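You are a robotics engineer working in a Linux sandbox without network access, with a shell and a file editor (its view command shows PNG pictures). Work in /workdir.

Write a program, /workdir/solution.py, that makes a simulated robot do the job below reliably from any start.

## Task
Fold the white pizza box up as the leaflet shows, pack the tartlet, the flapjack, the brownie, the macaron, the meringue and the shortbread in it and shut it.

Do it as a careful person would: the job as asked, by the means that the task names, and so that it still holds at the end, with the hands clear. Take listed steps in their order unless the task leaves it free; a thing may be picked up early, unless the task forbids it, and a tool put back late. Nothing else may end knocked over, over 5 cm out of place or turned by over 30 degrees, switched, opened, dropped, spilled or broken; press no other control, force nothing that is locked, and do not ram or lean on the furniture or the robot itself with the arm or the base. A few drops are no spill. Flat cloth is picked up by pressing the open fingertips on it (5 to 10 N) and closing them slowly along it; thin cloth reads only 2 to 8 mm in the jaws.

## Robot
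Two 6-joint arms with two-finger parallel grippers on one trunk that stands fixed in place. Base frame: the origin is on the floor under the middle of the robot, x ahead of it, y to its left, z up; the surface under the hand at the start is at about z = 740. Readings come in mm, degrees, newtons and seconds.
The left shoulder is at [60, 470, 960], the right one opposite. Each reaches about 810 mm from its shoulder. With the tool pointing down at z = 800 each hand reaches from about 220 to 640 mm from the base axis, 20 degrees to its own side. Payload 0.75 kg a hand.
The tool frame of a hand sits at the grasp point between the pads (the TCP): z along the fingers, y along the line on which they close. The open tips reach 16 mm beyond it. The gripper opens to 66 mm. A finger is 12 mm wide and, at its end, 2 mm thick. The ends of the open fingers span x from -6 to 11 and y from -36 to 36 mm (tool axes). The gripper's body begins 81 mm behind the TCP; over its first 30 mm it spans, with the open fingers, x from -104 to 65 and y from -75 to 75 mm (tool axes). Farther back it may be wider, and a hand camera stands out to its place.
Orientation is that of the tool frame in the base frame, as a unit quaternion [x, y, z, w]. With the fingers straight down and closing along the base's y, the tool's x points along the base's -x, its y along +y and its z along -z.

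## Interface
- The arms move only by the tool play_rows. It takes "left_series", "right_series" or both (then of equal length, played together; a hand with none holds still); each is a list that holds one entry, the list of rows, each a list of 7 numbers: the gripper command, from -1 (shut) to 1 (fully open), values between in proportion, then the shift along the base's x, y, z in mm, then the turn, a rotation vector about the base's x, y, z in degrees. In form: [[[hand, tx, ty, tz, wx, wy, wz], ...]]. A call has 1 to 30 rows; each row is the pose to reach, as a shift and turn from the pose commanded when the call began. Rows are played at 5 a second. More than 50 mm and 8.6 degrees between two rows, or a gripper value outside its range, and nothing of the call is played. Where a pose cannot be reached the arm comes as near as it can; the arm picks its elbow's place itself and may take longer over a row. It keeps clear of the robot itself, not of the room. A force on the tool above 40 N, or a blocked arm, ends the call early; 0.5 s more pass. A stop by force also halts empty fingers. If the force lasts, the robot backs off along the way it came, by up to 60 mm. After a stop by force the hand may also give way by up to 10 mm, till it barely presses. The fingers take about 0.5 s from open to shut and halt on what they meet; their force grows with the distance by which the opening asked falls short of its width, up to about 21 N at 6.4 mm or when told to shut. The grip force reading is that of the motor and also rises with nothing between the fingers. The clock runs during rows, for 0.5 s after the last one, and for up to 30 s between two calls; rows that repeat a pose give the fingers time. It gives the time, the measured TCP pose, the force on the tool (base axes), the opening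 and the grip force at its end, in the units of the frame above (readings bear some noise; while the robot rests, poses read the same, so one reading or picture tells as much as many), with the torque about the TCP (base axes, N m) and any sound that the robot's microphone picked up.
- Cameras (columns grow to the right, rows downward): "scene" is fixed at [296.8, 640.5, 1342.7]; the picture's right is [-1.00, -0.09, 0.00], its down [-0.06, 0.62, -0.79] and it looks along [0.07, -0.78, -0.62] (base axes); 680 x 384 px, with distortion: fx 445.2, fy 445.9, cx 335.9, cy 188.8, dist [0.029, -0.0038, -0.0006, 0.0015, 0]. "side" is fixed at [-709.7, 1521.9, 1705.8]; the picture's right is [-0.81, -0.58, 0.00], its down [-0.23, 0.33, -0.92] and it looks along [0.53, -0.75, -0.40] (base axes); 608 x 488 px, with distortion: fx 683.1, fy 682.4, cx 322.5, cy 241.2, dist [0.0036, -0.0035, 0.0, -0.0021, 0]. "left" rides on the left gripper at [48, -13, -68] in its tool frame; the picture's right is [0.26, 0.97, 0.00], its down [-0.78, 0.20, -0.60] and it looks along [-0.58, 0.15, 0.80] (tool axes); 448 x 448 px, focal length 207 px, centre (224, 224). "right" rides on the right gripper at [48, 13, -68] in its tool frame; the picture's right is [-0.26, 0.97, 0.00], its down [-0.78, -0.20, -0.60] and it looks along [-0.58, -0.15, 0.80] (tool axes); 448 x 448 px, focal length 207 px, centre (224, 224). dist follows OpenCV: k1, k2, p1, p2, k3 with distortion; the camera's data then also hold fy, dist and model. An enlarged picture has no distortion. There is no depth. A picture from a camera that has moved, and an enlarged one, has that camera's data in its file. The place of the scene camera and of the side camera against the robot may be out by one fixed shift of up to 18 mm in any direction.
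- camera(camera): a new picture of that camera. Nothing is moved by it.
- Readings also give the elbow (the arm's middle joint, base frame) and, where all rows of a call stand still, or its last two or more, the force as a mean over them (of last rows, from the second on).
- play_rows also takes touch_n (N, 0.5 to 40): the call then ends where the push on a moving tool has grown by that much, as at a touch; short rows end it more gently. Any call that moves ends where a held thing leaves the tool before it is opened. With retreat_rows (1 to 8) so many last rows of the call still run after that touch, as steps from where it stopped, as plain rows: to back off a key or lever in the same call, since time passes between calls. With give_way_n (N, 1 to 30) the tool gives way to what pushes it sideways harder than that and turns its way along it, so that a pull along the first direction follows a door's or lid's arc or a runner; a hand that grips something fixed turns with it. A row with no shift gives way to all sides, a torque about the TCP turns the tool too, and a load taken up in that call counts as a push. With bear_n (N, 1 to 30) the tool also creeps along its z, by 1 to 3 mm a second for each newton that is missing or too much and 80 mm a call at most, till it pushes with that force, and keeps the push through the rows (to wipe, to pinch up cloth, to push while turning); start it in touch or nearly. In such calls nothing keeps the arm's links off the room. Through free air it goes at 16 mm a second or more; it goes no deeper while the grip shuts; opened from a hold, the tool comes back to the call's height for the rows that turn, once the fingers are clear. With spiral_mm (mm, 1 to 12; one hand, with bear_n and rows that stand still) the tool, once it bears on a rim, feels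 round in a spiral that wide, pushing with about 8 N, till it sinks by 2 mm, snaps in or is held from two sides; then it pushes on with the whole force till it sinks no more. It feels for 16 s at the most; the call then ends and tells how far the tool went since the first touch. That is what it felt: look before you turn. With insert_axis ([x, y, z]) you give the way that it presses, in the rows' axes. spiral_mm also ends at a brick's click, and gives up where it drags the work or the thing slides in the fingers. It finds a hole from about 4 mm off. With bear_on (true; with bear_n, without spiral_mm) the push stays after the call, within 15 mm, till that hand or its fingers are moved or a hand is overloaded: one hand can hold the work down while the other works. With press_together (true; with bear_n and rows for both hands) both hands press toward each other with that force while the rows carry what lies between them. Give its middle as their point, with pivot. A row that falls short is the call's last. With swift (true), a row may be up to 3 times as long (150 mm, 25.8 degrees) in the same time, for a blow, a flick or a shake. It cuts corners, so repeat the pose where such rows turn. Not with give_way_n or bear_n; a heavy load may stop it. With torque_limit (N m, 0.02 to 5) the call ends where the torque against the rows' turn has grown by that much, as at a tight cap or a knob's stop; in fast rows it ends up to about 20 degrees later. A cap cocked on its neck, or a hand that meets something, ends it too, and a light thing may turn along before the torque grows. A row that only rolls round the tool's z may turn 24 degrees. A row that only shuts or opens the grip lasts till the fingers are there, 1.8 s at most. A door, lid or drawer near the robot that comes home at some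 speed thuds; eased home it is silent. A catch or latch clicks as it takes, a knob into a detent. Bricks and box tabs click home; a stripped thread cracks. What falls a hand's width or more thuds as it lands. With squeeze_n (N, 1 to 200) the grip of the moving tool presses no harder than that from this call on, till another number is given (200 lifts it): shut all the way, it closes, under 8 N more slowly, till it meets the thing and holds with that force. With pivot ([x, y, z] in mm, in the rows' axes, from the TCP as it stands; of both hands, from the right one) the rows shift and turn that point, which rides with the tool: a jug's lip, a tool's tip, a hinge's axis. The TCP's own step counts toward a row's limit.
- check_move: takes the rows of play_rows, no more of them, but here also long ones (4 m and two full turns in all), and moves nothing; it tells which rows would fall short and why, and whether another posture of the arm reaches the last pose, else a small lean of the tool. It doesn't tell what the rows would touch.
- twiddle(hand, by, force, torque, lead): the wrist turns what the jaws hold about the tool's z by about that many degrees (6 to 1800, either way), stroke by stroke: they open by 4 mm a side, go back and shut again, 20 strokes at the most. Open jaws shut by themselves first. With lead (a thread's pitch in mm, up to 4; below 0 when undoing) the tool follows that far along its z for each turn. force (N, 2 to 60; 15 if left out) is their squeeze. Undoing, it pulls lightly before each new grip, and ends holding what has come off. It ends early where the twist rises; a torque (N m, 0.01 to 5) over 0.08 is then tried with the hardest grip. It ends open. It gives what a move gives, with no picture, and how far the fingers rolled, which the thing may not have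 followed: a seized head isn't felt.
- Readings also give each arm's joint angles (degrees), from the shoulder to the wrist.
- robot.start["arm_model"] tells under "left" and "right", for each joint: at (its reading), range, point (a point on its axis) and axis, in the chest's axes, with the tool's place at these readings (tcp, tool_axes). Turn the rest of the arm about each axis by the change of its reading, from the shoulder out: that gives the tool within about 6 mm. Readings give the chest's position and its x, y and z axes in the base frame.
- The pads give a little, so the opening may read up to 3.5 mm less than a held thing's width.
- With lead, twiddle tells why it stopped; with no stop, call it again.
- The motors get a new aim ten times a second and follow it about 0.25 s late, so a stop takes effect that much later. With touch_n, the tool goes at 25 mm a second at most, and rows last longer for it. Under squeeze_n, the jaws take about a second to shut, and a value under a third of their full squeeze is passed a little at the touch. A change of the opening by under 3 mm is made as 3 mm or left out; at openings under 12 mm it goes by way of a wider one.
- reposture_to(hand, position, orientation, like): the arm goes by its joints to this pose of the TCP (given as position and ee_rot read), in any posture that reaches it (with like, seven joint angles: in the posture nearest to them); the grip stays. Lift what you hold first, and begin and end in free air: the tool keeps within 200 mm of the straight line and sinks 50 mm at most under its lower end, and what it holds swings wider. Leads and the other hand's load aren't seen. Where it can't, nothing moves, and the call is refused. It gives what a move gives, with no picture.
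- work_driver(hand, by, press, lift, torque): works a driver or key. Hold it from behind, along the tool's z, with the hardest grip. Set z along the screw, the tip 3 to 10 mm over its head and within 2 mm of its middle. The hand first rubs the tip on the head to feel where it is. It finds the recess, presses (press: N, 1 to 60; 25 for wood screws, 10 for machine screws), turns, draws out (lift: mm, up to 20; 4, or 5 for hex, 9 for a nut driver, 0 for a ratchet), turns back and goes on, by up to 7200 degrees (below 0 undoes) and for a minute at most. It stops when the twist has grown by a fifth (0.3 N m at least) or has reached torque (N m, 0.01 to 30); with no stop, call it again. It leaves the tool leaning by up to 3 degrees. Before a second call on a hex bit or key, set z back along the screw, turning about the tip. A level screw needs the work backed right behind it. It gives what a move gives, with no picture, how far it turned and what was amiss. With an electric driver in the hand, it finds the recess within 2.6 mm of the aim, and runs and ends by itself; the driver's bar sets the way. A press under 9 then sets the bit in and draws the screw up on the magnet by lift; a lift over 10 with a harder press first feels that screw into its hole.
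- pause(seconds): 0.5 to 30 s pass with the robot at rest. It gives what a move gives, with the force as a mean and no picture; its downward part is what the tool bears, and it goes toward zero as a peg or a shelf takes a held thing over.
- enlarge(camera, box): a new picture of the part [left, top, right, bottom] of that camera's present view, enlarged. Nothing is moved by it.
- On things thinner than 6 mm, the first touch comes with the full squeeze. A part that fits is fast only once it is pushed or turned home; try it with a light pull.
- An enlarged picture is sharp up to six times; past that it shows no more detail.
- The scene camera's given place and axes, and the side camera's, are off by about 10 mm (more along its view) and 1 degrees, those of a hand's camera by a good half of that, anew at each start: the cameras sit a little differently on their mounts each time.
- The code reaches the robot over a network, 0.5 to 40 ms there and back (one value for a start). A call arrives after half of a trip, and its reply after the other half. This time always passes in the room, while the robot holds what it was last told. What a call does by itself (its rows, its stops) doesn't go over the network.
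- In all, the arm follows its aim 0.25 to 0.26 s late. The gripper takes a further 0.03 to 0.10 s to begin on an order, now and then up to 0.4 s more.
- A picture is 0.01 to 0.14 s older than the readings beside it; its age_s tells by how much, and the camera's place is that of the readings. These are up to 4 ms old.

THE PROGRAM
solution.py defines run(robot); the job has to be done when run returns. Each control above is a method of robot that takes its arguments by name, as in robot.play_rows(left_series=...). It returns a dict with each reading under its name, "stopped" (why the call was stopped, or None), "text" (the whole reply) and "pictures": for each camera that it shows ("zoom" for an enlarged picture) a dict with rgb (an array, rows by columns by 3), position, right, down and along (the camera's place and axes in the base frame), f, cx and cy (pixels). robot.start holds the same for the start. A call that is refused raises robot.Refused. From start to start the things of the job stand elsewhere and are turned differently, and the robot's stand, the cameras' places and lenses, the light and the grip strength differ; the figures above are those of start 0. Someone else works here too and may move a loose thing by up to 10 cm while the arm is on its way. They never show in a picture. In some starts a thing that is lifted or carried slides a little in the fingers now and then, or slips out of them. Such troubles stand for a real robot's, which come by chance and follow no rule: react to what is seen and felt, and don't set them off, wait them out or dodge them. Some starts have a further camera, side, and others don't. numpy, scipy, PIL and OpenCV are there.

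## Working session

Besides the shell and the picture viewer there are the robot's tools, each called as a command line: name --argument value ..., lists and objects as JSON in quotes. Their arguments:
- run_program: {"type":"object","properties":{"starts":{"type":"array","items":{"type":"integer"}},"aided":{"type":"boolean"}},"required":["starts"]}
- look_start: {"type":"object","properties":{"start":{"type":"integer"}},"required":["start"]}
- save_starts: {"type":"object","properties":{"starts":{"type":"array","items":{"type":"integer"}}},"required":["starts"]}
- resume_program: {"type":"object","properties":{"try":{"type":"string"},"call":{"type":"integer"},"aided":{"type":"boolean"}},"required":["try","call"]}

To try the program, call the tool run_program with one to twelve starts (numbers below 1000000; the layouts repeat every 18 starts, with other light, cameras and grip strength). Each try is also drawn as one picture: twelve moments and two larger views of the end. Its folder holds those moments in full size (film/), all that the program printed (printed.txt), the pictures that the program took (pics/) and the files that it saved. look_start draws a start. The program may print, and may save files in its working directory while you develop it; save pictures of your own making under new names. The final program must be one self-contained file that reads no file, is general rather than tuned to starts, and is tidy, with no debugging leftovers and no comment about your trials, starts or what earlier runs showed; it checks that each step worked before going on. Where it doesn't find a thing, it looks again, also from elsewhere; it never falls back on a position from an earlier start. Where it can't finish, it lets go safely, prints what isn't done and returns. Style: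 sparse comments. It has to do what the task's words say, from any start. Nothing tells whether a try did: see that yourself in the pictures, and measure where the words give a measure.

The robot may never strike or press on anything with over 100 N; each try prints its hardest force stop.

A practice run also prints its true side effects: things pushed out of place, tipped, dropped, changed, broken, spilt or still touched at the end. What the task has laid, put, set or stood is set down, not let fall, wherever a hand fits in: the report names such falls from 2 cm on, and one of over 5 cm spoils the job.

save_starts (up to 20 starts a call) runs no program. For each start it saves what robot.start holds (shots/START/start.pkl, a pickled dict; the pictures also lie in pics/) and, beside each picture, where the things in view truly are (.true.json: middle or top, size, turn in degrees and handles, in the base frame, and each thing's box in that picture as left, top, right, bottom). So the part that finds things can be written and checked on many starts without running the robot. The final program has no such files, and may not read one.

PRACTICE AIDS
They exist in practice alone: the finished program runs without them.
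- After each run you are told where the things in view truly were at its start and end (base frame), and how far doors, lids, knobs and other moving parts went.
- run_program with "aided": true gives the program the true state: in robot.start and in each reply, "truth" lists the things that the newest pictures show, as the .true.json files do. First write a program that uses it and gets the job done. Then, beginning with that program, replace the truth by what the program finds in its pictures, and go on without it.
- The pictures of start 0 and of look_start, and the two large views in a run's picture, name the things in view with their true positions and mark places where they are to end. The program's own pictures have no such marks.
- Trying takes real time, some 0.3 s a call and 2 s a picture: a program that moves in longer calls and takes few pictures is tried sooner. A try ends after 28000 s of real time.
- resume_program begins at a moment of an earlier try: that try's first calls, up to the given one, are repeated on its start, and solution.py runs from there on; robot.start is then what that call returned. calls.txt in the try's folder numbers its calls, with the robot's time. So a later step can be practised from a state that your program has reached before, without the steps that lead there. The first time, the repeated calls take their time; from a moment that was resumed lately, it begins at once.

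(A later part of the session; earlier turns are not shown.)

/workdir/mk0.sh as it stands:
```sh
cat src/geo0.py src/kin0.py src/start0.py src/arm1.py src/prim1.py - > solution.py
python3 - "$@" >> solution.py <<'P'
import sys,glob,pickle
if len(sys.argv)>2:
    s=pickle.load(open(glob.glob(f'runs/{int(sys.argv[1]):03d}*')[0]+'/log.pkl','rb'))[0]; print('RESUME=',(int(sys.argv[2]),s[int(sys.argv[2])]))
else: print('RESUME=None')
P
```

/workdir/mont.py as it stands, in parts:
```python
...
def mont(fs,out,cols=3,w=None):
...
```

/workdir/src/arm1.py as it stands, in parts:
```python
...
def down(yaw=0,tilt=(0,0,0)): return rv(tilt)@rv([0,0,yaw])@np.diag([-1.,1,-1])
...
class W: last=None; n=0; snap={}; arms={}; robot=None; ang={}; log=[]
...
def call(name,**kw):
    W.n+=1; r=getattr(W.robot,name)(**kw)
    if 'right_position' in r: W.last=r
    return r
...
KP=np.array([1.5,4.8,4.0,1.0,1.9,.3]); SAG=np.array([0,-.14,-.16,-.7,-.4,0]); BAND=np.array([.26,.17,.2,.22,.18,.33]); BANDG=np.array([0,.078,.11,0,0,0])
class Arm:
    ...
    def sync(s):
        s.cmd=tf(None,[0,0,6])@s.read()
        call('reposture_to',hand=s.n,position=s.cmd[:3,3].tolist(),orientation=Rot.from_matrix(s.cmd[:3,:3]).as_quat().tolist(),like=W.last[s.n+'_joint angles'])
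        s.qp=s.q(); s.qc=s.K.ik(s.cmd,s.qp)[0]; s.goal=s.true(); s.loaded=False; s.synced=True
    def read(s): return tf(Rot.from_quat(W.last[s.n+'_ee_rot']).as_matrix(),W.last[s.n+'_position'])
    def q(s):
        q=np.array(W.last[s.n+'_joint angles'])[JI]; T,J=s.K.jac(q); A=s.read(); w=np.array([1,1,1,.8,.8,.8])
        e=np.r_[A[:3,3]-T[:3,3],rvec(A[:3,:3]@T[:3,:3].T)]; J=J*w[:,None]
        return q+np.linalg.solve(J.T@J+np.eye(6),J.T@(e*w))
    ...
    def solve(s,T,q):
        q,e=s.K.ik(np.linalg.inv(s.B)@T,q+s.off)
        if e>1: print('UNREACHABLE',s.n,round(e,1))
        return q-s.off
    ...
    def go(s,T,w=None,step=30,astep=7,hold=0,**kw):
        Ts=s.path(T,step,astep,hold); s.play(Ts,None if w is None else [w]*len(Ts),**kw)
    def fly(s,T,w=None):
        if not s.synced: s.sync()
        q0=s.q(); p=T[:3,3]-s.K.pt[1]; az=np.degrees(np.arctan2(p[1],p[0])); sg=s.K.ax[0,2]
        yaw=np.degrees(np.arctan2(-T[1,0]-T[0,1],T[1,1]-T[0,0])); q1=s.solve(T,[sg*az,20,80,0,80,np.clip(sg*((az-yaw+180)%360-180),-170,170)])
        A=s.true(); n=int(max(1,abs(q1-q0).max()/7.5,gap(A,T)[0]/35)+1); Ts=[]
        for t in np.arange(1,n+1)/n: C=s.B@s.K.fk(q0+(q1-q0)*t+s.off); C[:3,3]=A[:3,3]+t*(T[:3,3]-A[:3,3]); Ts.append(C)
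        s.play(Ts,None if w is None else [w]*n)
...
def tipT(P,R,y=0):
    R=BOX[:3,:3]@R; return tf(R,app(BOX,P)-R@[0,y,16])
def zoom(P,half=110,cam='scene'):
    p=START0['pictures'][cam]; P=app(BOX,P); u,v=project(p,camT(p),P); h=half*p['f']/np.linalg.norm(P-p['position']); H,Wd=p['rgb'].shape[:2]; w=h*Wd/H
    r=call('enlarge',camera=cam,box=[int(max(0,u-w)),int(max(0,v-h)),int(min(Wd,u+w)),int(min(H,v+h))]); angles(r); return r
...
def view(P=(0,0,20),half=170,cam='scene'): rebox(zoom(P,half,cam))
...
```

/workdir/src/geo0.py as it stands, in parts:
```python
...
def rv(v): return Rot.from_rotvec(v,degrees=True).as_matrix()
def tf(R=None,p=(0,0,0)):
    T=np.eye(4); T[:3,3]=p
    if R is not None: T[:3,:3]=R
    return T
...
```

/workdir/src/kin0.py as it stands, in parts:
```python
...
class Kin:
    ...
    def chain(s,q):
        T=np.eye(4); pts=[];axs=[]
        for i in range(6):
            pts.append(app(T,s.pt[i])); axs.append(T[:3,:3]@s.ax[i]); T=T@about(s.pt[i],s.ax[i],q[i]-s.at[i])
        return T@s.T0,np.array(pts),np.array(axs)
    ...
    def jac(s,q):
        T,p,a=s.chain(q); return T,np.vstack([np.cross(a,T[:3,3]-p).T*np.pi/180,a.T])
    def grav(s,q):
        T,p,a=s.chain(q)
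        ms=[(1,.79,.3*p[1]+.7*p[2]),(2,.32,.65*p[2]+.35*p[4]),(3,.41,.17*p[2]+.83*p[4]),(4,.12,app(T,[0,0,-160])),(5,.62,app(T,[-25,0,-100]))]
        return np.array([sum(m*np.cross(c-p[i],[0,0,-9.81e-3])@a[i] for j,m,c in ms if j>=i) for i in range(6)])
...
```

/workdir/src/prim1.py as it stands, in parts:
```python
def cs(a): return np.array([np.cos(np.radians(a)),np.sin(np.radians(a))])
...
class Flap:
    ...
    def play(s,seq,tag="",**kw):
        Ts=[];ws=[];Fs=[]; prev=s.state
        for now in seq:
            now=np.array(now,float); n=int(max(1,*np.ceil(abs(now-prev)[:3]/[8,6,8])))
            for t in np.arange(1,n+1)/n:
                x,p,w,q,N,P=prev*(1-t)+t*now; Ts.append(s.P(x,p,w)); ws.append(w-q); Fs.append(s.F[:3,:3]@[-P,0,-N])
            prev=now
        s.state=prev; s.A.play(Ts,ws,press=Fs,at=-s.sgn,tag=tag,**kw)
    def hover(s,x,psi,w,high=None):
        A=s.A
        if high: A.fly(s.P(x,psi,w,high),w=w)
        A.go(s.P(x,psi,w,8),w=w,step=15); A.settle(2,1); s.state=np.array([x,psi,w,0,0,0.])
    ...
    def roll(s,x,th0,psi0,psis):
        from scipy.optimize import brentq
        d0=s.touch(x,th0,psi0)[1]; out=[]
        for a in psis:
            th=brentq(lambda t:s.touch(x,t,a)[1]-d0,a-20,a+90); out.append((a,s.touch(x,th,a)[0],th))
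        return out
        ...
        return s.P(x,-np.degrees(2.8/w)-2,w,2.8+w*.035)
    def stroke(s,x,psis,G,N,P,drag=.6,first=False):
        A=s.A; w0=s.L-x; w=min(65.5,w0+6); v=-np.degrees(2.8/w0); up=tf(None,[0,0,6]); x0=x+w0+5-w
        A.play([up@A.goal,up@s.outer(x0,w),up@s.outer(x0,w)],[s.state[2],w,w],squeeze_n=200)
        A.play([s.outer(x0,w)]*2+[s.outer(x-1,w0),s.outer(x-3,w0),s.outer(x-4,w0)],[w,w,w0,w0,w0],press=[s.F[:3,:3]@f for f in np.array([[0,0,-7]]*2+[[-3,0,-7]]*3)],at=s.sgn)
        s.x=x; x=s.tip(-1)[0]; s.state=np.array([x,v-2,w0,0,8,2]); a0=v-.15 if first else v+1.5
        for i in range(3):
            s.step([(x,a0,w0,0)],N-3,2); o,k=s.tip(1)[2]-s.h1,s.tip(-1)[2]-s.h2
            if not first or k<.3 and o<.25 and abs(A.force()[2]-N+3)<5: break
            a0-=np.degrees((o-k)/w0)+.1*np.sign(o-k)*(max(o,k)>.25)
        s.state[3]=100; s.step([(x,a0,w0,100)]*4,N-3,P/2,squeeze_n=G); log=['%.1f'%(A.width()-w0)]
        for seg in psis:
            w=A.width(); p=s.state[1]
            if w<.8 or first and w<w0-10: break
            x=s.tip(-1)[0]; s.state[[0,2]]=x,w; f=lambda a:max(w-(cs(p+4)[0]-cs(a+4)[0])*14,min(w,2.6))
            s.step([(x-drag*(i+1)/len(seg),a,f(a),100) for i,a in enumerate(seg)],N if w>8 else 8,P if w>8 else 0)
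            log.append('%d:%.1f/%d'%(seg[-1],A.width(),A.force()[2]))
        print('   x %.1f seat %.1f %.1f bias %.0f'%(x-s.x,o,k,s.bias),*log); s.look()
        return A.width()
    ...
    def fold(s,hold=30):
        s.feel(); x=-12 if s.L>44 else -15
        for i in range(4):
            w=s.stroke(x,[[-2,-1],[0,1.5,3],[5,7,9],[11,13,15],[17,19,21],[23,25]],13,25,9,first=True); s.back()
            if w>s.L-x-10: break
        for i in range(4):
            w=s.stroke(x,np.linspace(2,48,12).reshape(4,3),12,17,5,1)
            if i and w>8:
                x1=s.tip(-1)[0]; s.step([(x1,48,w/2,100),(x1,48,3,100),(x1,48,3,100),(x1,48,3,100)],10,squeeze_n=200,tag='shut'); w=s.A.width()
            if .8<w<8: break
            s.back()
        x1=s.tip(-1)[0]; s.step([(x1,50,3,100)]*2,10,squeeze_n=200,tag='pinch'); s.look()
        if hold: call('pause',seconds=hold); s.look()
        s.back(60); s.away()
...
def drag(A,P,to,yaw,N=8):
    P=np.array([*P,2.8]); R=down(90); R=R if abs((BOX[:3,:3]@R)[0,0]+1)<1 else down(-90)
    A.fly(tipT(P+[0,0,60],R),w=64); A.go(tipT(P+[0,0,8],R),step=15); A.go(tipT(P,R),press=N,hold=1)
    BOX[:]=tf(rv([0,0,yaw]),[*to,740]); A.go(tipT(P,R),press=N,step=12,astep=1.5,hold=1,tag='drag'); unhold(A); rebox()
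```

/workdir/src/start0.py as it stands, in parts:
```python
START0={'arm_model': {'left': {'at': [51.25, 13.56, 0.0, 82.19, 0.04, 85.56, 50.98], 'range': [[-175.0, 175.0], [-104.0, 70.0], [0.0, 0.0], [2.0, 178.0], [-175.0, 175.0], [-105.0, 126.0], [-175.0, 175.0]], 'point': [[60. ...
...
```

```bash
cd /workdir; tail -30 solution.py | cut -c1-300 | grep -v RESUME=; cat runs/040_start0/printed.txt | cut -c1-220; python3 -c "
import pickle
s=pickle.load(open('runs/040_start0/log.pkl','rb'))[0]; print(sorted(s))"; cat runs/040_start0/calls.txt | tail -20 | cut -c1-150; cat mont.py
```

```text
            s.back()
        x1=s.tip(-1)[0]; s.step([(x1,50,3,100)]*2,10,squeeze_n=200,tag='pinch'); s.look()
        if hold: call('pause',seconds=hold); s.look()
        s.back(60); s.away()
    def away(s):
        s.A.go(tf(None,[0,0,70])@s.A.goal,step=20)
def lean(n,P,deg):
    u=np.array([60,470 if n=='left' else -470,0])-app(BOX,P); u[2]=0; u/=np.linalg.norm(u)
    return BOX[:3,:3].T@down(np.degrees(np.arctan2(-u[1],-u[0])),np.cross([0,0,1],u)*deg)
def hold(A,P,deg=25,F=22,R=None):
    R=lean(A.n,P,deg) if R is None else R; P=np.array(P,float)
    A.fly(tipT(P+[0,0,60],R),w=0); A.go(tipT(P+[0,0,10],R),step=15); A.go(tipT(P,R),press=F,hold=1,tag='hold')
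def unhold(A,h=60):
    A.go(tf(None,[0,0,8])@A.goal,hold=1); A.go(tf(None,[0,0,h])@A.goal)
def ear(A,sx,sy,R,h=24,end=100):
    P=lambda a,r,z=h:np.array([sx*(108-r*cs(a)[1]),sy*(103.2+r*cs(a)[0]),z])
    A.fly(tipT(P(-36,50,80),R),w=0); A.go(tipT(P(-36,50),R),step=15)
    A.play([tipT(P(a,46),R) for a in np.arange(-30,71,10)],tag='ear'); zoom(P(90,20),80)
    A.play([tipT(P(a,44),R) for a in np.arange(80,161,10)]+[tipT([sx*end,sy*60,h],R)]*2,tag='ear'); zoom(P(90,20),80)
    A.play([tipT(P(a,r,z),R) for a,r,z in ((150,45,h),(130,48,h),(110,50,h+5),(90,52,h+15),(80,54,h+35),(80,54,h+60))])

def drag(A,P,to,yaw,N=8):
    P=np.array([*P,2.8]); R=down(90); R=R if abs((BOX[:3,:3]@R)[0,0]+1)<1 else down(-90)
    A.fly(tipT(P+[0,0,60],R),w=64); A.go(tipT(P+[0,0,8],R),step=15); A.go(tipT(P,R),press=N,hold=1)
    BOX[:]=tf(rv([0,0,yaw]),[*to,740]); A.go(tipT(P,R),press=N,step=12,astep=1.5,hold=1,tag='drag'); unhold(A); rebox()
def main(R,L):
    view()
    for a,h in [(('right side',(101.5,0),0,48.1,1),30),(('left side',(-101.5,20),180,48.1,-1),30)]:
        print(a); f=Flap(R,*a); f.fold(h); view()
    {}
    box [ 419.4 -216.6] -175.3 5
('right side', (101.5, 0), 0, 48.1, 1)
   dz -0.0 dpsi -0.2
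   x 3.8 seat -0.1 -0.1 bias 2 -6.3 -1:53.8/26 3:53.8/23 9:53.4/26 15:52.8/27 21:52.2/25 25:51.8/26
    {'right side': 31.0}
    {'right side': 9.3}
    box [ 420. -216.] -175.0 5
   x 5.0 seat 1.2 -0.2 bias 0 -6.7 10:52.2/18 22:45.1/12 35:44.5/19 48:44.2/19
    {'right side': 55.7}
    {'right side': 24.5}
    box [ 427.  -216.6] -175.7 5
   x 10.9 seat 1.7 0.1 bias 0 -14.0 10:40.3/13 22:39.7/16 35:39.4/18 48:38.4/20
    {'right side': 75.7}
#52 r shut [93  0 19] e [-8.2  0.2 13.2] 1.6 F [ 0  3 26] w 2.2 20.8 
#53 r pinch [92 -1 18] e [-0.8 -0.5 12. ] 0.9 F [ 4  5 22] w 2.2 20.8 
    {'right side': 141.3, 'right front ear': -9.5, 'right back ear': -9.6}
    {'right side': 143.7, 'right front ear': -17.6, 'right back ear': -18.1}
    {'right side': 85.7, 'right front ear': -6.0, 'right back ear': -6.5}
    box [ 410. -220.] -175.0 5
    {}
    box [ 410. -220.] -175.0 5
('left side', (-101.5, 20), 180, 48.1, -1)
   dz 0.6 dpsi 0.3
#73 r  [-116   20    3] e [ 1.9  0.3 -0.4] 1.2 F [3 1 0] w 55.7 0.1 stopped in row 2 (right hand): the force on the tool passed its limit 
Traceback (most recent call last):
  File "solution.py", line 209, in run
    try: main(R,L)
         ~~~~^^^^^
  File "solution.py", line 314, in main
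    print(a); f=Flap(R,*a); f.fold(h); view()
                            ~~~~~~^^^
  File "solution.py", line 279, in fold
    w=s.stroke(x,[[-2,-1],[0,1.5,3],[5,7,9],[11,13,15],[17,19,21],[23,25]],13,25,9,first=True); s.back()
  File "solution.py", line 268, in stroke
    s.step([(x-drag*(i+1)/len(seg),a,f(a),100) for i,a in enumerate(seg)],N if w>8 else 8,P if w>8 else 0)
    ~~~~~~^^^^^^^^^^^^^^^^^^^^^^^^^^^^^^^^^^^^^^^^^^^^^^^^^^^^^^^^^^^^^^^^^^^^^^^^^^^^^^^^^^^^^^^^^^^^^^^^
  File "solution.py", line 245, in step
    if W.last['stopped']: raise RuntimeError('stopped')
                          ^^^^^^^^^^^^^^^^^^^^^^^^^^^^^
RuntimeError: stopped
[11, 12, 13, 14, 15, 16, 17, 18, 19, 20, 21, 22, 23, 24, 25, 26, 28, 29, 30, 31, 32, 33, 34, 35, 36, 37, 38, 40, 41, 42, 43, 44, 45, 46, 47, 48, 49, 50, 52, 53, 57, 58, 59, 60, 61, 62, 63, 64, 65, 66, 67, 68, 69, 70, 71, 72, 73]
54 67.2 s enlarge
55 97.7 s pause
56 97.8 s enlarge
57 101.3 s play_rows
58 102.1 s play_rows
59 102.1 s camera
60 103.5 s play_rows
61 103.5 s enlarge
62 105.8 s play_rows
63 107.4 s play_rows
64 108.2 s play_rows
65 109.0 s play_rows
66 109.9 s play_rows
67 111.0 s play_rows
68 112.6 s play_rows
69 113.3 s play_rows
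70 114.0 s play_rows
71 114.8 s play_rows
72 116.1 s play_rows
73 117.2 s play_rows
import sys,glob
from PIL import Image, ImageDraw
def mont(fs,out,cols=3,w=None):
    ims=[Image.open(f).convert('RGB') for f in fs]
    if w: ims=[i.resize((w,int(i.height*w/i.width)),Image.LANCZOS) for i in ims]
    W=max(i.width for i in ims);H=max(i.height for i in ims)
    cols=min(cols,len(ims))
    M=Image.new('RGB',(W*cols,H*((len(ims)+cols-1)//cols)))
    for k,(i,f) in enumerate(zip(ims,fs)):
        ImageDraw.Draw(i).text((3,3),f.split('/')[-1][:-4],fill=(0,255,0)); M.paste(i,((k%cols)*W,(k//cols)*H))
    M.save(out)
if __name__=='__main__':
    run=sorted(glob.glob('runs/*'))[-1] if sys.argv[1]=='-' else glob.glob(f'runs/{int(sys.argv[1]):03d}*')[0]
    fs=[]
    for pat in sys.argv[2].split(','): fs+=[f for f in sorted(glob.glob(f'{run}/pics/{pat}.png')) if '/000_' not in f]
    print(run,len(fs))
    mont(sorted(fs),'v/m.png',int(sys.argv[3]) if len(sys.argv)>3 else 3,int(sys.argv[4]) if len(sys.argv)>4 else None)
```

View /workdir/start0/pics/000_scene.png

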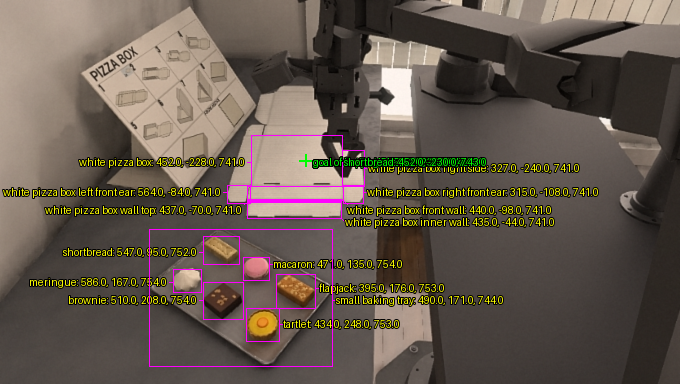

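```bash
cd /workdir; cat > an10.py <<'E'
import sys,pickle,glob
exec(open('src/geo0.py').read()+open('src/kin0.py').read()+open('src/start0.py').read()+open('src/arm1.py').read())
run=glob.glob(f'runs/{int(sys.argv[1]):03d}*')[0]
S,LOG=pickle.load(open(run+'/log.pkl','rb'))
K=Kin(START0,'right')
for n,a,tag,T,G,qc,r in LOG:
    if a!='right' or not int(sys.argv[2])<=n<=int(sys.argv[3]): continue
    W.last=r; A=Arm.__new__(Arm); A.n=a; A.K=K; q=A.q()
    st=pickle.loads(S[n])[2]['right'] if n in S else None
    _,J=K.jac(q); Jm=np.vstack([J[:3]*.0573,J[3:]])
    g=K.grav(q); tau=KP*(qc-q-SAG*g)
    w=-np.linalg.solve(Jm.T,tau)
    fr=-np.linalg.solve(Jm.T,KP*(BAND+BANDG*abs(g-tau))*st['z'])
    print(n,tag,'read',np.array(r['right_ft_force']),'model',w[:3],'fric',fr[:3],'z',st['z'],'dq',qc-q,'w',r['right_width'])
E
python3 an10.py 40 14 36; python3 an10.py 40 62 73
```

```text
14  read [ 0.2 -0.2  0.1] model [1.6 0.2 8.6] fric [1.5 0.2 6.6] z [ 0.5  1.   1.  -1.  -1.   1. ] dq [ 0.1 -0.2  0.1 -0.4 -0.2  0.4] w 65.9
15  read [-0.8 -2.3 13.9] model [-1.1 -1.2 15.9] fric [1.7 0.6 4.4] z [ 0.4  1.   0.7 -1.  -1.   1. ] dq [ 0.   0.2  0.1 -0.2 -0.4  0. ] w 65.9
16  read [-1.3 -1.7 11.7] model [-9.4 -4.7 15.6] fric [-7.  -4.7  1.7] z [-1.  1. -1.  1.  1. -1.] dq [-0.6  0.4 -0.2  0.8  0.2 -0.7] w 65.9
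17  read [ 0.7  1.4 -2.8] model [ 9.5  5.6 -6.9] fric [  9.9   7.8 -10.2] z [ 1. -1.  1. -1. -1.  1.] dq [ 0.4 -1.3 -0.  -0.4 -0.2  0.9] w 65.9
18  read [-10.3  -3.8  11.4] model [-20.8 -10.5  17.8] fric [-11.5  -9.9   3. ] z [-0.8  1.  -1.  -0.4  0.3 -0.7] dq [-1.6  0.2 -1.3 -0.5 -0.6 -0.1] w 61.8
19  read [-1.  -1.3 21.3] model [-10.5  -5.2  30.9] fric [-7.5 -5.5  7. ] z [-0.9  1.  -1.   1.   1.  -1. ] dq [-0.8  1.4  0.2  0.4 -0.  -0.3] w 59.5
20  read [-3.2 -1.4 18.5] model [-8.4 -2.6 28.5] fric [-6.5 -4.5  5.4] z [-0.9  1.  -1.   1.   1.  -1. ] dq [-0.9  1.1  0.2  0.  -0.4 -0.1] w 53.8
21  read [-10.   -2.3  26. ] model [-20.4  -8.8  33.6] fric [-10.7  -8.2   7.3] z [-1.  1. -1.  1.  1. -1.] dq [-1.7  1.5 -0.4 -0.4 -0.4 -0.3] w 53.8
22  read [-11.4  -2.3  23.6] model [-22.7  -9.3  33.1] fric [-11.7  -8.8   6.8] z [-1.  1. -1.  1.  1. -1.] dq [-1.9  1.4 -0.6 -0.2 -0.5 -0.6] w 53.8
23  read [-11.2  -1.5  26.9] model [-24.9 -10.4  33.1] fric [-13.   -9.3   6.7] z [-1.  1. -1.  1.  1. -1.] dq [-1.9  1.5 -0.7 -0.6 -0.7 -0.5] w 53.4
24  read [-12.9  -2.6  27.2] model [-18.2  -4.6  31.1] fric [-11.6  -7.6   4.7] z [-1.  1. -1.  1.  1. -1.] dq [-2.   1.1 -0.5 -0.7 -1.4 -0.6] w 52.8
25  read [-14.2  -2.7  25.4] model [-21.8  -6.7  29.5] fric [-13.5  -8.6   4.2] z [-1.  1. -1.  1.  1. -1.] dq [-2.1  1.  -0.8 -0.8 -1.4 -0.5] w 52.2
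26  read [-13.9  -3.4  26.2] model [-25.9  -9.2  29.7] fric [-15.4  -9.6   4.5] z [-1.  1. -1.  1.  1. -1.] dq [-2.1  1.1 -1.  -0.8 -1.4 -0.5] w 51.8
28  read [-2.3 -0.8  9.9] model [9.  6.8 5.2] fric [ 8.2  5.9 -6.6] z [ 1. -1.  1. -1. -1.  1.] dq [ 0.3 -0.6  0.3 -0.4 -0.6  0.2] w 63.4
29  read [ 1.8  2.2 -2.3] model [ 7.5  8.7 -8.2] fric [  7.3   8.9 -12.1] z [-1. -1.  1. -1.  1. -1.] dq [-0.3 -1.3  0.  -0.3  0.   0.2] w 64.0
31  read [ 1.4  1.  -0.4] model [11.5  8.1 -1.3] fric [4.4 2.3 1.4] z [ 1.  0.  1. -1. -1.  1.] dq [ 0.4 -1.   0.3 -0.3 -0.4  0.7] w 64.0
32  read [-11.7  -6.   18.1] model [-18.8  -8.4  20. ] fric [-11.3  -9.7   3.1] z [-0.8  1.  -1.  -0.4  0.3 -0.7] dq [-1.6  0.2 -1.3 -0.3 -1.1 -0.2] w 62.4
33  read [-4.5 -2.  16.2] model [-11.4  -6.   17.2] fric [-7.5 -5.2  2.5] z [-1.  1. -1.  1.  1. -1.] dq [-0.8  0.6 -0.2  0.5  0.3 -0.2] w 59.5
34  read [-3.4  0.6 13.8] model [-6.1 -3.  16.2] fric [-6.5 -4.2  1.7] z [-1.  1. -1.  1.  1. -1.] dq [-0.5  0.3 -0.1 -0.1 -0.1  0.2] w 53.4
35  read [-8.7 -2.6 18.2] model [-17.4  -7.3  19. ] fric [-10.7  -7.2   1.8] z [-1.  1. -1.  1.  1. -1.] dq [-1.3  0.5 -0.7 -0.3 -0.4 -0.4] w 52.2
36  read [-6.9 -1.5 12.8] model [-9.7 -1.7 16.1] fric [-10.7  -6.3   2.9] z [-1.  1. -1.  1.  1. -1.] dq [-1.2  0.1 -0.4 -0.4 -0.8 -0.3] w 45.1
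62  read [-5.2 -2.2 -0.6] model [-49.  -20.9   1. ] fric [-39.2 -16.6  -1.4] z [-1.  1. -1.  1.  1. -1.] dq [-0.2 -0.2 -1.5  0.2  0.4 -0.5] w 65.3
63  read [ 0.9 -1.4  2.3] model [ 0.4 -0.7  7.3] fric [2.2 0.4 5.4] z [ 0.9  1.   1.   0.6 -1.  -1. ] dq [ 0.3 -0.4 -0.1 -0.1 -0.1  0.1] w 65.3
64  read [-0.7  0.  -1.3] model [12.2  4.4 -7.7] fric [ 3.8  0.9 -8.7] z [ 1.  -0.8 -0.7 -1.   0.6  1. ] dq [ 0.3 -2.1 -0.7 -0.1 -0.1  0.4] w 65.3
65  read [-0.3 -0.4  5.1] model [ 1.8 -0.   9.6] fric [ 7.7  2.5 -0.3] z [ 1.  -0.2  0.7 -1.  -0.9  1. ] dq [ 0.2 -0.1  0.2  0.1 -0.   0.3] w 65.3
66  read [1.7 0.  9.3] model [25.5 10.7  7.5] fric [20.5  8.6 -4.9] z [ 1. -1.  1. -1. -1.  1.] dq [ 0.3 -0.6  0.7 -0.2 -0.6  0.2] w 65.6
67  read [-4.6 -2.6  1.5] model [-42.5 -17.5   5.4] fric [-37.2 -16.1   3.8] z [-1.  1. -1.  1.  1. -1.] dq [-0.6 -0.4 -1.4  0.3  0.5 -0.4] w 65.3
68  read [7.2 1.9 3.6] model [32.6 13.5  0. ] fric [25.5 11.5 -6.4] z [ 0.1 -1.   1.   1.  -1.  -0.2] dq [ 0.5 -1.1  0.8  0.4  0.2  0.1] w 61.1
69  read [ 7.4  1.7 16.4] model [ 7.2  1.6 20.1] fric [20.9  9.  -2.5] z [ 0.6 -1.   1.  -0.9 -1.   0.8] dq [ 0.5  1.   1.1 -0.4 -0.1  0.6] w 60.5
70  read [ 2.8  0.5 18.4] model [-25.1 -12.7  25.1] fric [ 6.9  2.6 -2.9] z [ 0.5 -0.5  0.2 -0.6 -0.2  0.6] dq [ 0.4  1.8  0.4 -0.2  0.5  0.2] w 60.5
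71  read [-5.7 -3.6 25.3] model [-40.8 -19.4  32.9] fric [-14.1  -6.7   3.9] z [ 0.2  0.6 -0.9  0.1  0.9  0. ] dq [ 0.2  2.5  0.2 -0.   0.2 -0.1] w 60.5
72  read [ 4.3 -1.2 22.7] model [-9.5 -6.1 29.2] fric [-22.5 -10.6   3.3] z [ 0.2  0.6 -0.9  0.1  0.9  0. ] dq [0.6 2.2 1.2 0.5 0.4 0.1] w 56.0
73  read [-3.1 -1.2 -0.4] model [100.7  42.1  22.2] fric [56.9 25.8 -2.2] z [ 0.7 -1.   1.  -1.  -1.   0.9] dq [ 1.4  0.9  4.3 -0.1 -1.1  0.6] w 55.7
```

```bash
cd /workdir; python3 - <<'E'
s=open('src/prim1.py').read()
s=s.replace("raise RuntimeError('stopped')","raise Stopped")
s="class Stopped(Exception): pass\n"+s
s=s.replace("""    def stroke(s,x,psis,G,N,P,drag=.6,first=False):
""","""    def stroke(s,x,*a,**k):
        try: return s.stroke1(x,*a,**k)
        except Stopped:
            A=s.A; A.play([A.goal]*2,[66,66],squeeze_n=200); A.go(tf(None,[0,0,40])@A.goal); A.sync(); s.hover(x,-5,66); s.bias=0; return 0
    def stroke1(s,x,psis,G,N,P,drag=.6,first=False):
""")
s=s.replace("[23,25]],13,25,9,first=True)","[23,25]],12,21,7,first=True)")
s=s.replace("for i in range(4):\n            w=s.stroke(x,[[","for i in range(6):\n            w=s.stroke(x,[[")
open('src/prim1.py','w').write(s)
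E
sh mk0.sh 40 60 <<'E'
def main(R,L):
    view()
    f=Flap(R,'left side',(-101.5,20),180,48.1,-1); f.fold(30); view()
E
```

```text
(no output)
```

resume_program --try "040_start0" --call 60 --aided true

```text
start 0: the program ran to its end; ended at 272 s after 122 calls; force stops 1, the hardest at 40 N; side effects: none; picture: runs/041_start0/film.png
truly, at the start (base frame, mm): white pizza box middle [452.0, -228.0, 741.0], turned -175.0 degrees; tartlet middle [434.0, 248.0, 753.0], turned -114.0 degrees; white pizza box inside top [452.0, -230.0, 743.0], turned -175.0 degrees; flapjack middle [395.0, 176.0, 753.0], turned -30.0 degrees; brownie middle [510.0, 208.0, 754.0], turned -123.0 degrees; macaron middle [471.0, 135.0, 754.0], turned -111.0 degrees; meringue middle [586.0, 167.0, 754.0], turned -25.0 degrees; shortbread middle [547.0, 95.0, 752.0], turned -32.0 degrees; white pizza box right front ear middle [315.0, -108.0, 741.0], turned to -0.0 degrees (shut 90.0, open 0.0); white pizza box right side middle [327.0, -240.0, 741.0], turned to 0.0 degrees (shut 90.0, open 0.0); white pizza box front wall middle [440.0, -98.0, 741.0], turned to -0.0 degrees (shut 90.0, open 0.0); small baking tray middle [490.0, 171.0, 744.0], turned -118.0 degrees; white pizza box wall top middle [437.0, -70.0, 741.0], turned to 0.0 degrees (shut 90.0, open 0.0); white pizza box inner wall middle [435.0, -44.0, 741.0], turned to 0.0 degrees (shut 90.0, open 0.0); white pizza box right back ear middle [339.0, -369.0, 741.0], turned to 0.0 degrees (shut 90.0, open 0.0); white pizza box left front ear middle [564.0, -84.0, 741.0], turned to -0.0 degrees (shut 90.0, open 0.0)
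truly, at the end (base frame, mm): white pizza box middle [332.0, -216.0, 741.0], turned -178.0 degrees; tartlet middle [434.0, 248.0, 753.0], turned -114.0 degrees; white pizza box inside top [332.0, -218.0, 743.0], turned -178.0 degrees; flapjack middle [395.0, 176.0, 753.0], turned -30.0 degrees; brownie middle [510.0, 208.0, 754.0], turned -123.0 degrees; macaron middle [471.0, 135.0, 754.0], turned -111.0 degrees; meringue middle [586.0, 167.0, 754.0], turned -25.0 degrees; shortbread middle [547.0, 95.0, 752.0], turned -32.0 degrees; white pizza box left side middle [438.0, -212.0, 765.0], turned to 79.2 degrees (shut 90.0, open 0.0); white pizza box left back ear middle [443.0, -342.0, 765.0], turned to -0.1 degrees (shut 90.0, open 0.0); white pizza box left front ear middle [432.0, -79.0, 765.0], turned to -0.1 degrees (shut 90.0, open 0.0); white pizza box back wall middle [337.0, -347.0, 741.0], turned to 0.0 degrees (shut 90.0, open 0.0); white pizza box front wall middle [326.0, -86.0, 742.0], turned to 0.1 degrees (shut 90.0, open 0.0); white pizza box wall top middle [325.0, -58.0, 742.0], turned to -0.1 degrees (shut 90.0, open 0.0); white pizza box right side middle [228.0, -221.0, 766.0], turned to 84.5 degrees (shut 90.0, open 0.0); white pizza box left lid wing middle [458.0, -471.0, 742.0], turned to 0.5 degrees (shut 90.0, open 0.0)
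truly, parts that move: white pizza box right front ear turns from 90 (shut) to 0 (open) degrees: -0 at the start, -17.6 to 0.1 on the way, -6 at the end; white pizza box right side turns from 90 (shut) to 0 (open) degrees: 0 at the start, 0 to 143.7 on the way, 84.5 at the end; white pizza box front wall turns from 90 (shut) to 0 (open) degrees: -0 at the start, -0 to 0.8 on the way, 0.1 at the end; white pizza box wall top turns from 90 (shut) to 0 (open) degrees: 0 at the start, -0.1 to 0 on the way, -0.1 at the end; white pizza box inner wall turns from 90 (shut) to 0 (open) degrees: 0 at the start, 0 to 0 on the way, -0 at the end; white pizza box right back ear turns from 90 (shut) to 0 (open) degrees: 0 at the start, -18.1 to 0.2 on the way, -6.5 at the end; white pizza box left front ear turns from 90 (shut) to 0 (open) degrees: -0 at the start, -0.1 to 0.3 on the way, -0.1 at the end; white pizza box back wall turns from 90 (shut) to 0 (open) degrees: -0 at the start, -0 to 1.9 on the way, 0 at the end
    {}
    box [ 410. -220.] -175.0 5
   dz 0.5 dpsi 0.4
   x -10.0 seat -0.0 0.2 bias 3 -0.9 -1:59.2/20 3:58.9/21 9:58.2/23 15:12.8/22
    {'right side': 85.4}
    {}
    box [ 412. -217.] -175.0 5
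   x -13.7 seat 0.1 0.0 bias 4 -0.6 -1:58.2/21 3:58.2/18 9:57.6/21 15:11.2/26
    {'left side': 1.1}
    {}
    box [ 415.6 -212.2] -176.0 5
   x -19.3 seat 0.1 0.1 bias 6 -0.3 -1:59.5/18 3:59.2/21 9:58.6/22 15:57.9/22 21:57.0/19 25:13.4/22
    {'left side': 10.0, 'front wall': 0.5, 'right side': 85.1}
    {}
    box [ 417.8 -207.6] -177.0 5
#116 r  [-90  25  16] e [5.1 5.2 0.5] 0.8 F [0 1 0] w 51.8 0.0 stopped in row 2 (right hand): the force on the tool passed its limit 
    {'left side': 13.1, 'front wall': 0.5, 'left lid wing': 0.6}
    box [ 382.7 -211.6] -177.0 4
   x -13.8 seat -0.3 -0.1 bias 7 -0.6 -1:58.6/19 3:57.9/20 9:57.0/19 15:55.7/20 21:54.1/21 25:42.6/20
    {'left side': 42.1, 'right side': 84.8}
    {'left side': 20.5}
    box [ 364.  -214.4] -175.7 5
   x -6.1 seat 0.1 0.1 bias 7 -4.7 -1:55.0/21 3:54.7/20 9:53.4/21 15:52.2/20 21:45.4/22
    {'left side': 49.0, 'front wall': 0.5}
    {'left side': 22.6}
    box [ 350.  -214.6] -176.3 5
   x -2.2 seat 1.2 -0.2 bias 2 -7.3 10:41.9/15 22:39.7/15 35:39.0/15 48:38.7/23
    {'left side': 75.9}
    {'left side': 35.1}
    box [ 336.4 -214.8] -177.7 5
   x 2.8 seat 1.0 -0.2 bias 4 -17.2 10:22.4/16 22:3.2/10 35:2.9/7 48:2.9/7
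    {'left side': 130.7}
#174 r pinch [-92  21   5] e [ 0.7  0.8 -1.6] 0.7 F [-5 -1  7] w 2.6 21.2 
    {'left side': 133.5}
    {'left side': 133.9}
    {'left side': 79.2}
    box [ 331.6 -216.4] -177.5 5
    {}
    box [ 331.6 -216.4] -177.5 5
```

```bash
cd /workdir; python3 -c "
import pickle
s=pickle.load(open('runs/041_start0/log.pkl','rb'))[0]; print(sorted(s)[-8:])"; ls runs/041_start0/pics | tail -8; python3 - <<'E'
import glob
from mont import mont
fs=sorted(glob.glob('runs/041_start0/pics/*zoom.png'))[-4:]
mont(fs,'v/m.png',2,600)
E
```

```text
[171, 172, 174, 178, 179, 180, 181, 182]
204_zoom.json
204_zoom.png
207_zoom.json
207_zoom.png
210_side.json
210_side.png
212_zoom.json
212_zoom.png
```

View /workdir/v/m.png

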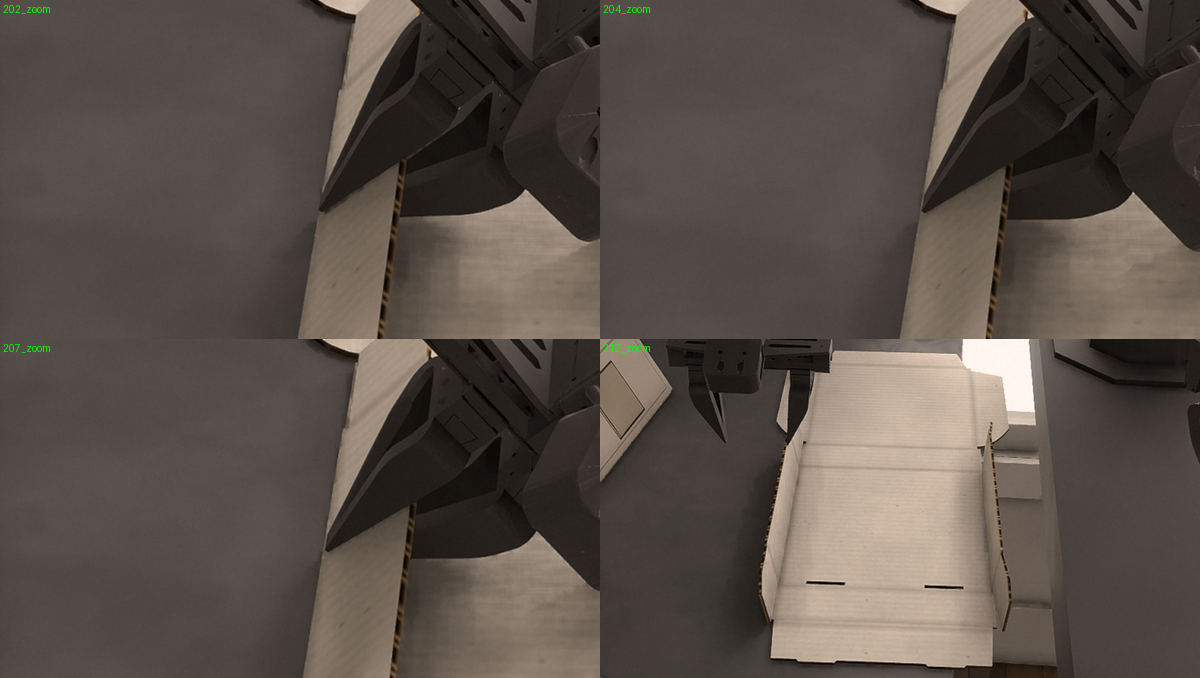

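```bash
cd /workdir; python3 - <<'E'
s=open('src/prim1.py').read()
a=s.index('def ear(');b=s.index('def drag(')
s=s[:a]+'''def roll(A,T):
    p=T[:3,3]-A.K.pt[1]; az=np.degrees(np.arctan2(p[1],p[0])); yaw=np.degrees(np.arctan2(-T[1,0]-T[0,1],T[1,1]-T[0,0]))
    return (az-yaw+180)%360-180
def ear(A,sx,sy,wait=15):
    a=np.array([-26,-31.]); S=np.array([sx,sy])
    def P(g,w,psi,z=0):
        c=cs(g)*S; R=rv([0,0,np.degrees(np.arctan2(c[1],c[0]))])@rv([0,-psi,0])@down(-90*sgn)
        return tipT([*(a+[101.5,103.2])*S,2.8+z],R,-sgn*w/2)
    sgn=1; sgn=1 if abs(roll(A,P(86,64,0)))<90 else -1
    A.fly(P(33,65,7,70),w=65); A.go(P(33,65,7,8),step=15); A.go(P(33,65,7),press=14,at=-sgn,hold=1,tag='ear')
    seq=[]
    for g in np.arange(39,141,6.):
        k=a@cs(g); seq.append((g,min(65,-k+np.sqrt(k*k-a@a+42**2)),np.interp(g,[90,140],[7,3])))
    seq+=[(140,8,3),(140,5,2),(140,5,2)]
    for part in (seq[:9],seq[9:]):
        A.play([P(*x) for x in part],[x[1] for x in part],press=14,at=-sgn,tag='sweep'); zoom([sx*90,sy*100,20],80)
    call('pause',seconds=wait)
    back=[(140,12,3),(132,20,4),(124,30,5),(116,42,6),(108,54,7),(100,62,7),(95,65,7),(95,65,7)]
    A.play([P(*x) for x in back],[x[1] for x in back],press=10,at=-sgn)
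    A.go(P(95,65,7,8)); A.go(P(95,65,7,70),step=20)
'''+s[b:]
open('src/prim1.py','w').write(s)
E
sh mk0.sh 41 182 <<'E'
def main(R,L):
    drag(R,(0,0),(410,-190),-178,14); view()
    for sx,sy in ((1,-1),(-1,-1),(1,1),(-1,1)):
        print('ear',sx,sy); ear(R,sx,sy); view()
E
```

```text
(no output)
```

resume_program --try "041_start0" --call 182 --aided true

```text
start 0: the program ran to its end; ended at 412 s after 57 calls; force stops 1, the hardest at 40 N; side effects: none; picture: runs/042_start0/film.png
truly, at the start (base frame, mm): white pizza box middle [452.0, -228.0, 741.0], turned -175.0 degrees; tartlet middle [434.0, 248.0, 753.0], turned -114.0 degrees; white pizza box inside top [452.0, -230.0, 743.0], turned -175.0 degrees; flapjack middle [395.0, 176.0, 753.0], turned -30.0 degrees; brownie middle [510.0, 208.0, 754.0], turned -123.0 degrees; macaron middle [471.0, 135.0, 754.0], turned -111.0 degrees; meringue middle [586.0, 167.0, 754.0], turned -25.0 degrees; shortbread middle [547.0, 95.0, 752.0], turned -32.0 degrees; white pizza box right front ear middle [315.0, -108.0, 741.0], turned to -0.0 degrees (shut 90.0, open 0.0); white pizza box right side middle [327.0, -240.0, 741.0], turned to 0.0 degrees (shut 90.0, open 0.0); white pizza box front wall middle [440.0, -98.0, 741.0], turned to -0.0 degrees (shut 90.0, open 0.0); small baking tray middle [490.0, 171.0, 744.0], turned -118.0 degrees; white pizza box wall top middle [437.0, -70.0, 741.0], turned to 0.0 degrees (shut 90.0, open 0.0); white pizza box inner wall middle [435.0, -44.0, 741.0], turned to 0.0 degrees (shut 90.0, open 0.0); white pizza box right back ear middle [339.0, -369.0, 741.0], turned to 0.0 degrees (shut 90.0, open 0.0); white pizza box left front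 ear middle [564.0, -84.0, 741.0], turned to -0.0 degrees (shut 90.0, open 0.0)
truly, at the end (base frame, mm): white pizza box middle [428.0, -153.0, 741.0], turned 130.0 degrees; tartlet middle [434.0, 248.0, 753.0], turned -114.0 degrees; white pizza box inside top [427.0, -154.0, 743.0], turned 130.0 degrees; flapjack middle [395.0, 176.0, 753.0], turned -30.0 degrees; brownie middle [510.0, 208.0, 754.0], turned -123.0 degrees; macaron middle [471.0, 135.0, 754.0], turned -111.0 degrees; meringue middle [586.0, 167.0, 754.0], turned -25.0 degrees; shortbread middle [547.0, 95.0, 752.0], turned -32.0 degrees; white pizza box left back ear middle [394.0, -298.0, 770.0], turned to 50.7 degrees (shut 90.0, open 0.0); white pizza box left side middle [498.0, -235.0, 765.0], turned to 74.2 degrees (shut 90.0, open 0.0); white pizza box back wall middle [329.0, -238.0, 742.0], turned to 0.0 degrees (shut 90.0, open 0.0); white pizza box left lid wing middle [306.0, -409.0, 742.0], turned to 0.5 degrees (shut 90.0, open 0.0); white pizza box lid middle [233.0, -319.0, 741.0], turned to -0.0 degrees (shut 90.0, open 0.0); white pizza box right back ear middle [288.0, -164.0, 770.0], turned to 66.0 degrees (shut 90.0, open 0.0); white pizza box left front ear middle [564.0, -143.0, 772.0], turned to 76.2 degrees (shut 90.0, open 0.0); white pizza box right side middle [359.0, -72.0, 765.0], turned to 78.1 degrees (shut 90.0, open 0.0)
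truly, parts that move: white pizza box right front ear turns from 90 (shut) to 0 (open) degrees: -0 at the start, -6 to 123 on the way, 65.9 at the end; white pizza box right side turns from 90 (shut) to 0 (open) degrees: 0 at the start, 0 to 99.9 on the way, 78.1 at the end; white pizza box front wall turns from 90 (shut) to 0 (open) degrees: -0 at the start, -0.6 to 0.8 on the way, 0 at the end; white pizza box wall top turns from 90 (shut) to 0 (open) degrees: 0 at the start, -0.1 to 0.4 on the way, 0.4 at the end; white pizza box inner wall turns from 90 (shut) to 0 (open) degrees: 0 at the start, 0 to 0.8 on the way, 0.8 at the end; white pizza box right back ear turns from 90 (shut) to 0 (open) degrees: 0 at the start, -6.4 to 116.2 on the way, 66 at the end; white pizza box left front ear turns from 90 (shut) to 0 (open) degrees: -0 at the start, -0.1 to 129.6 on the way, 76.2 at the end; white pizza box back wall turns from 90 (shut) to 0 (open) degrees: -0 at the start, -0.1 to 1.9 on the way, 0 at the end
#186 r drag [ 7 -2  3] e [ 6.8 -2.5  0.4] 0.8 F [ 9  3 19] w 63.0 0.3 
    {}
    box [ 403.8 -185.4] -178.2 5
    {}
    box [ 403.8 -185.4] -178.2 5
ear 1 -1
#193 r ear [106 -86   7] e [3.  3.8 0.1] 0.7 F [ 3  5 19] w 64.0 0.0 
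#194 r sweep [  82 -104    7] e [4.5 0.6 0.3] 3.2 F [ 2  3 18] w 65.9 3.0 
    {'right front ear': 13.5, 'front wall': -0.6, 'right side': 99.9, 'inner wall': 0.8}
#196 r sweep [ 74 -81   3] e [ 0.1 -6.8  0.3] 1.1 F [0 0 4] w 5.1 5.8 stopped in row 11 (right hand): the held thing left the tool; the comm
    {'right front ear': 123.0, 'front wall': 0.1, 'right side': 84.1}
    {'right front ear': 66.4, 'right side': 83.6}
    box [ 352.1 -230.1] 153.5 4
ear -1 -1
#206 r ear [-102  -87    7] e [0.5 2.5 0.4] 0.7 F [ 1  3 15] w 65.9 1.2 
#207 r sweep [ -83 -104    8] e [-5.8  0.2  0.9] 0.8 F [-1  0 11] w 65.3 0.2 
    {'left front ear': 29.0, 'left side': 93.5}
#209 r sweep [-72 -83   4] e [ 1.9 -8.8  0.8] 1.3 F [-1 -6 12] w 12.2 0.1 
    {'left front ear': 119.7, 'left side': 79.8}
    {'left front ear': 76.9, 'left side': 78.4}
    box [ 355.3 -257.1] 162.2 4
ear 1 1
#218 r ear [102  88  22] e [-0.4 -1.4 14.8] 0.6 F [ 0 -1  2] w 65.3 0.1 
#219 r sweep [ 80 106  22] e [ 2.8  1.3 15.5] 1.6 F [3 2 2] w 65.6 0.8 
    {'right back ear': 13.7, 'right side': 89.9}
#221 r sweep [73 72 17] e [-0.4 -2.2 14.4] 1.4 F [1 2 2] w 4.8 1.4 
    {'right back ear': 116.2, 'right side': 82.2, 'right front ear': 65.9}
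    {'right back ear': 66.5, 'right side': 78.1}
    box [ 349.3 -211.9] 177.1 5
ear -1 1
#230 r ear [-98  94  13] e [4.6 3.9 5.9] 3.2 F [0 0 1] w 64.6 0.0 
#231 r sweep [-69 107  11] e [8.1 2.6 4.4] 3.2 F [-3 -1 -1] w 65.0 1.1 
    {'left back ear': 11.0, 'left side': 77.1, 'right back ear': 66.3, 'left front ear': 76.4}
#233 r sweep [-65  76   8] e [8.3 1.9 4.9] 1.8 F [ 0  1 -1] w 4.5 1.2 
    {'left back ear': 87.8, 'left side': 74.1, 'right back ear': 66.0, 'left front ear': 76.2}
    {'left back ear': 50.7}
    box [ 428.1 -152.7] 130.5 5
```

```bash
cd /workdir; python3 - <<'E'
import pickle
S,LOG=pickle.load(open('runs/042_start0/log.pkl','rb'))
for n,a,tag,T,G,qc,r in LOG:
    if r['stopped'] or n in(209,212,213,214,216,217,218): print(n,tag,(T[:3,3]-G[:3,3]).round(1),r['right_ft_force'],r['right_width'],r['stopped'],r['text'][:200].replace('\n','|'))
import glob
from mont import mont
fs=sorted(glob.glob('runs/042_start0/pics/*zoom.png'))[-13:]
mont(fs[:9],'v/m.png',3,480)
E
```

```text
196 sweep [-0.5  6.5  0.2] [0.4, 0.5, 3.5] 5.1 stopped in row 11 (right hand): the held thing left the tool; the commanded pose is now the measured one time: 296.8|left_position: [104.4, 183.3, 1052.7]|left_ee_rot: [0.522, 0.853, 0.005, -0.016]|left_ft_force: [0.7, 0.0, -0.1]|left_torque: [-0.01, 0.02, 0.02]|left_width: 65.9|left_finger_force: 0.0|le
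209 sweep [1.9 8.5 0.8] [3.7, 4.8, 11.6] 12.2 None time: 330.8|left_position: [104.4, 183.3, 1052.7]|left_ee_rot: [0.522, 0.853, 0.005, -0.016]|left_ft_force: [0.1, -0.8, 0.1]|left_torque: [0.02, 0.0, -0.02]|left_width: 65.9|left_finger_force: 0.1|lef
212  [  3.6 -10.4   0. ] [-2.4, -5.9, 12.4] 63.0 None time: 348.7|left_position: [104.4, 183.3, 1052.7]|left_ee_rot: [0.522, 0.853, 0.005, -0.016]|left_ft_force: [-0.4, -0.7, 0.3]|left_torque: [-0.04, 0.02, -0.01]|left_width: 65.9|left_finger_force: 0.1|
213  [-0.4 -0.1 -0.6] [-0.4, -0.4, -2.1] 65.3 None time: 349.9|left_position: [104.4, 183.3, 1052.7]|left_ee_rot: [0.522, 0.853, 0.005, -0.016]|left_ft_force: [0.8, 0.1, -0.3]|left_torque: [0.02, 0.02, -0.01]|left_width: 65.9|left_finger_force: 0.0|le
214  [-0.3 -0.9 -2.4] [-0.2, 0.4, -1.6] 65.3 None time: 351.3|left_position: [104.4, 183.3, 1052.7]|left_ee_rot: [0.522, 0.853, 0.005, -0.016]|left_ft_force: [0.2, 0.2, -0.6]|left_torque: [-0.01, -0.05, -0.01]|left_width: 65.9|left_finger_force: 0.1|
216  [ 2.1 -0.8  2.5] [1.3, 1.5, -1.6] 65.3 None time: 353.5|left_position: [104.4, 183.3, 1052.7]|left_ee_rot: [0.522, 0.853, 0.005, -0.016]|left_ft_force: [-0.1, -0.1, 0.1]|left_torque: [0.0, 0.0, 0.03]|left_width: 65.9|left_finger_force: 0.1|left
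217  [1.  1.2 7. ] [1.0, -0.9, 0.5] 65.3 None time: 355.0|left_position: [104.4, 183.3, 1052.7]|left_ee_rot: [0.522, 0.853, 0.005, -0.016]|left_ft_force: [-0.2, 0.1, 0.3]|left_torque: [0.0, -0.01, -0.01]|left_width: 65.9|left_finger_force: 0.0|le
218 ear [ 0.8  1.2 14.8] [0.1, 0.5, 1.9] 65.3 None time: 355.8|left_position: [104.4, 183.3, 1052.7]|left_ee_rot: [0.522, 0.853, 0.005, -0.016]|left_ft_force: [-0.1, -0.6, -0.3]|left_torque: [0.01, 0.01, 0.01]|left_width: 65.9|left_finger_force: 0.0|l
```

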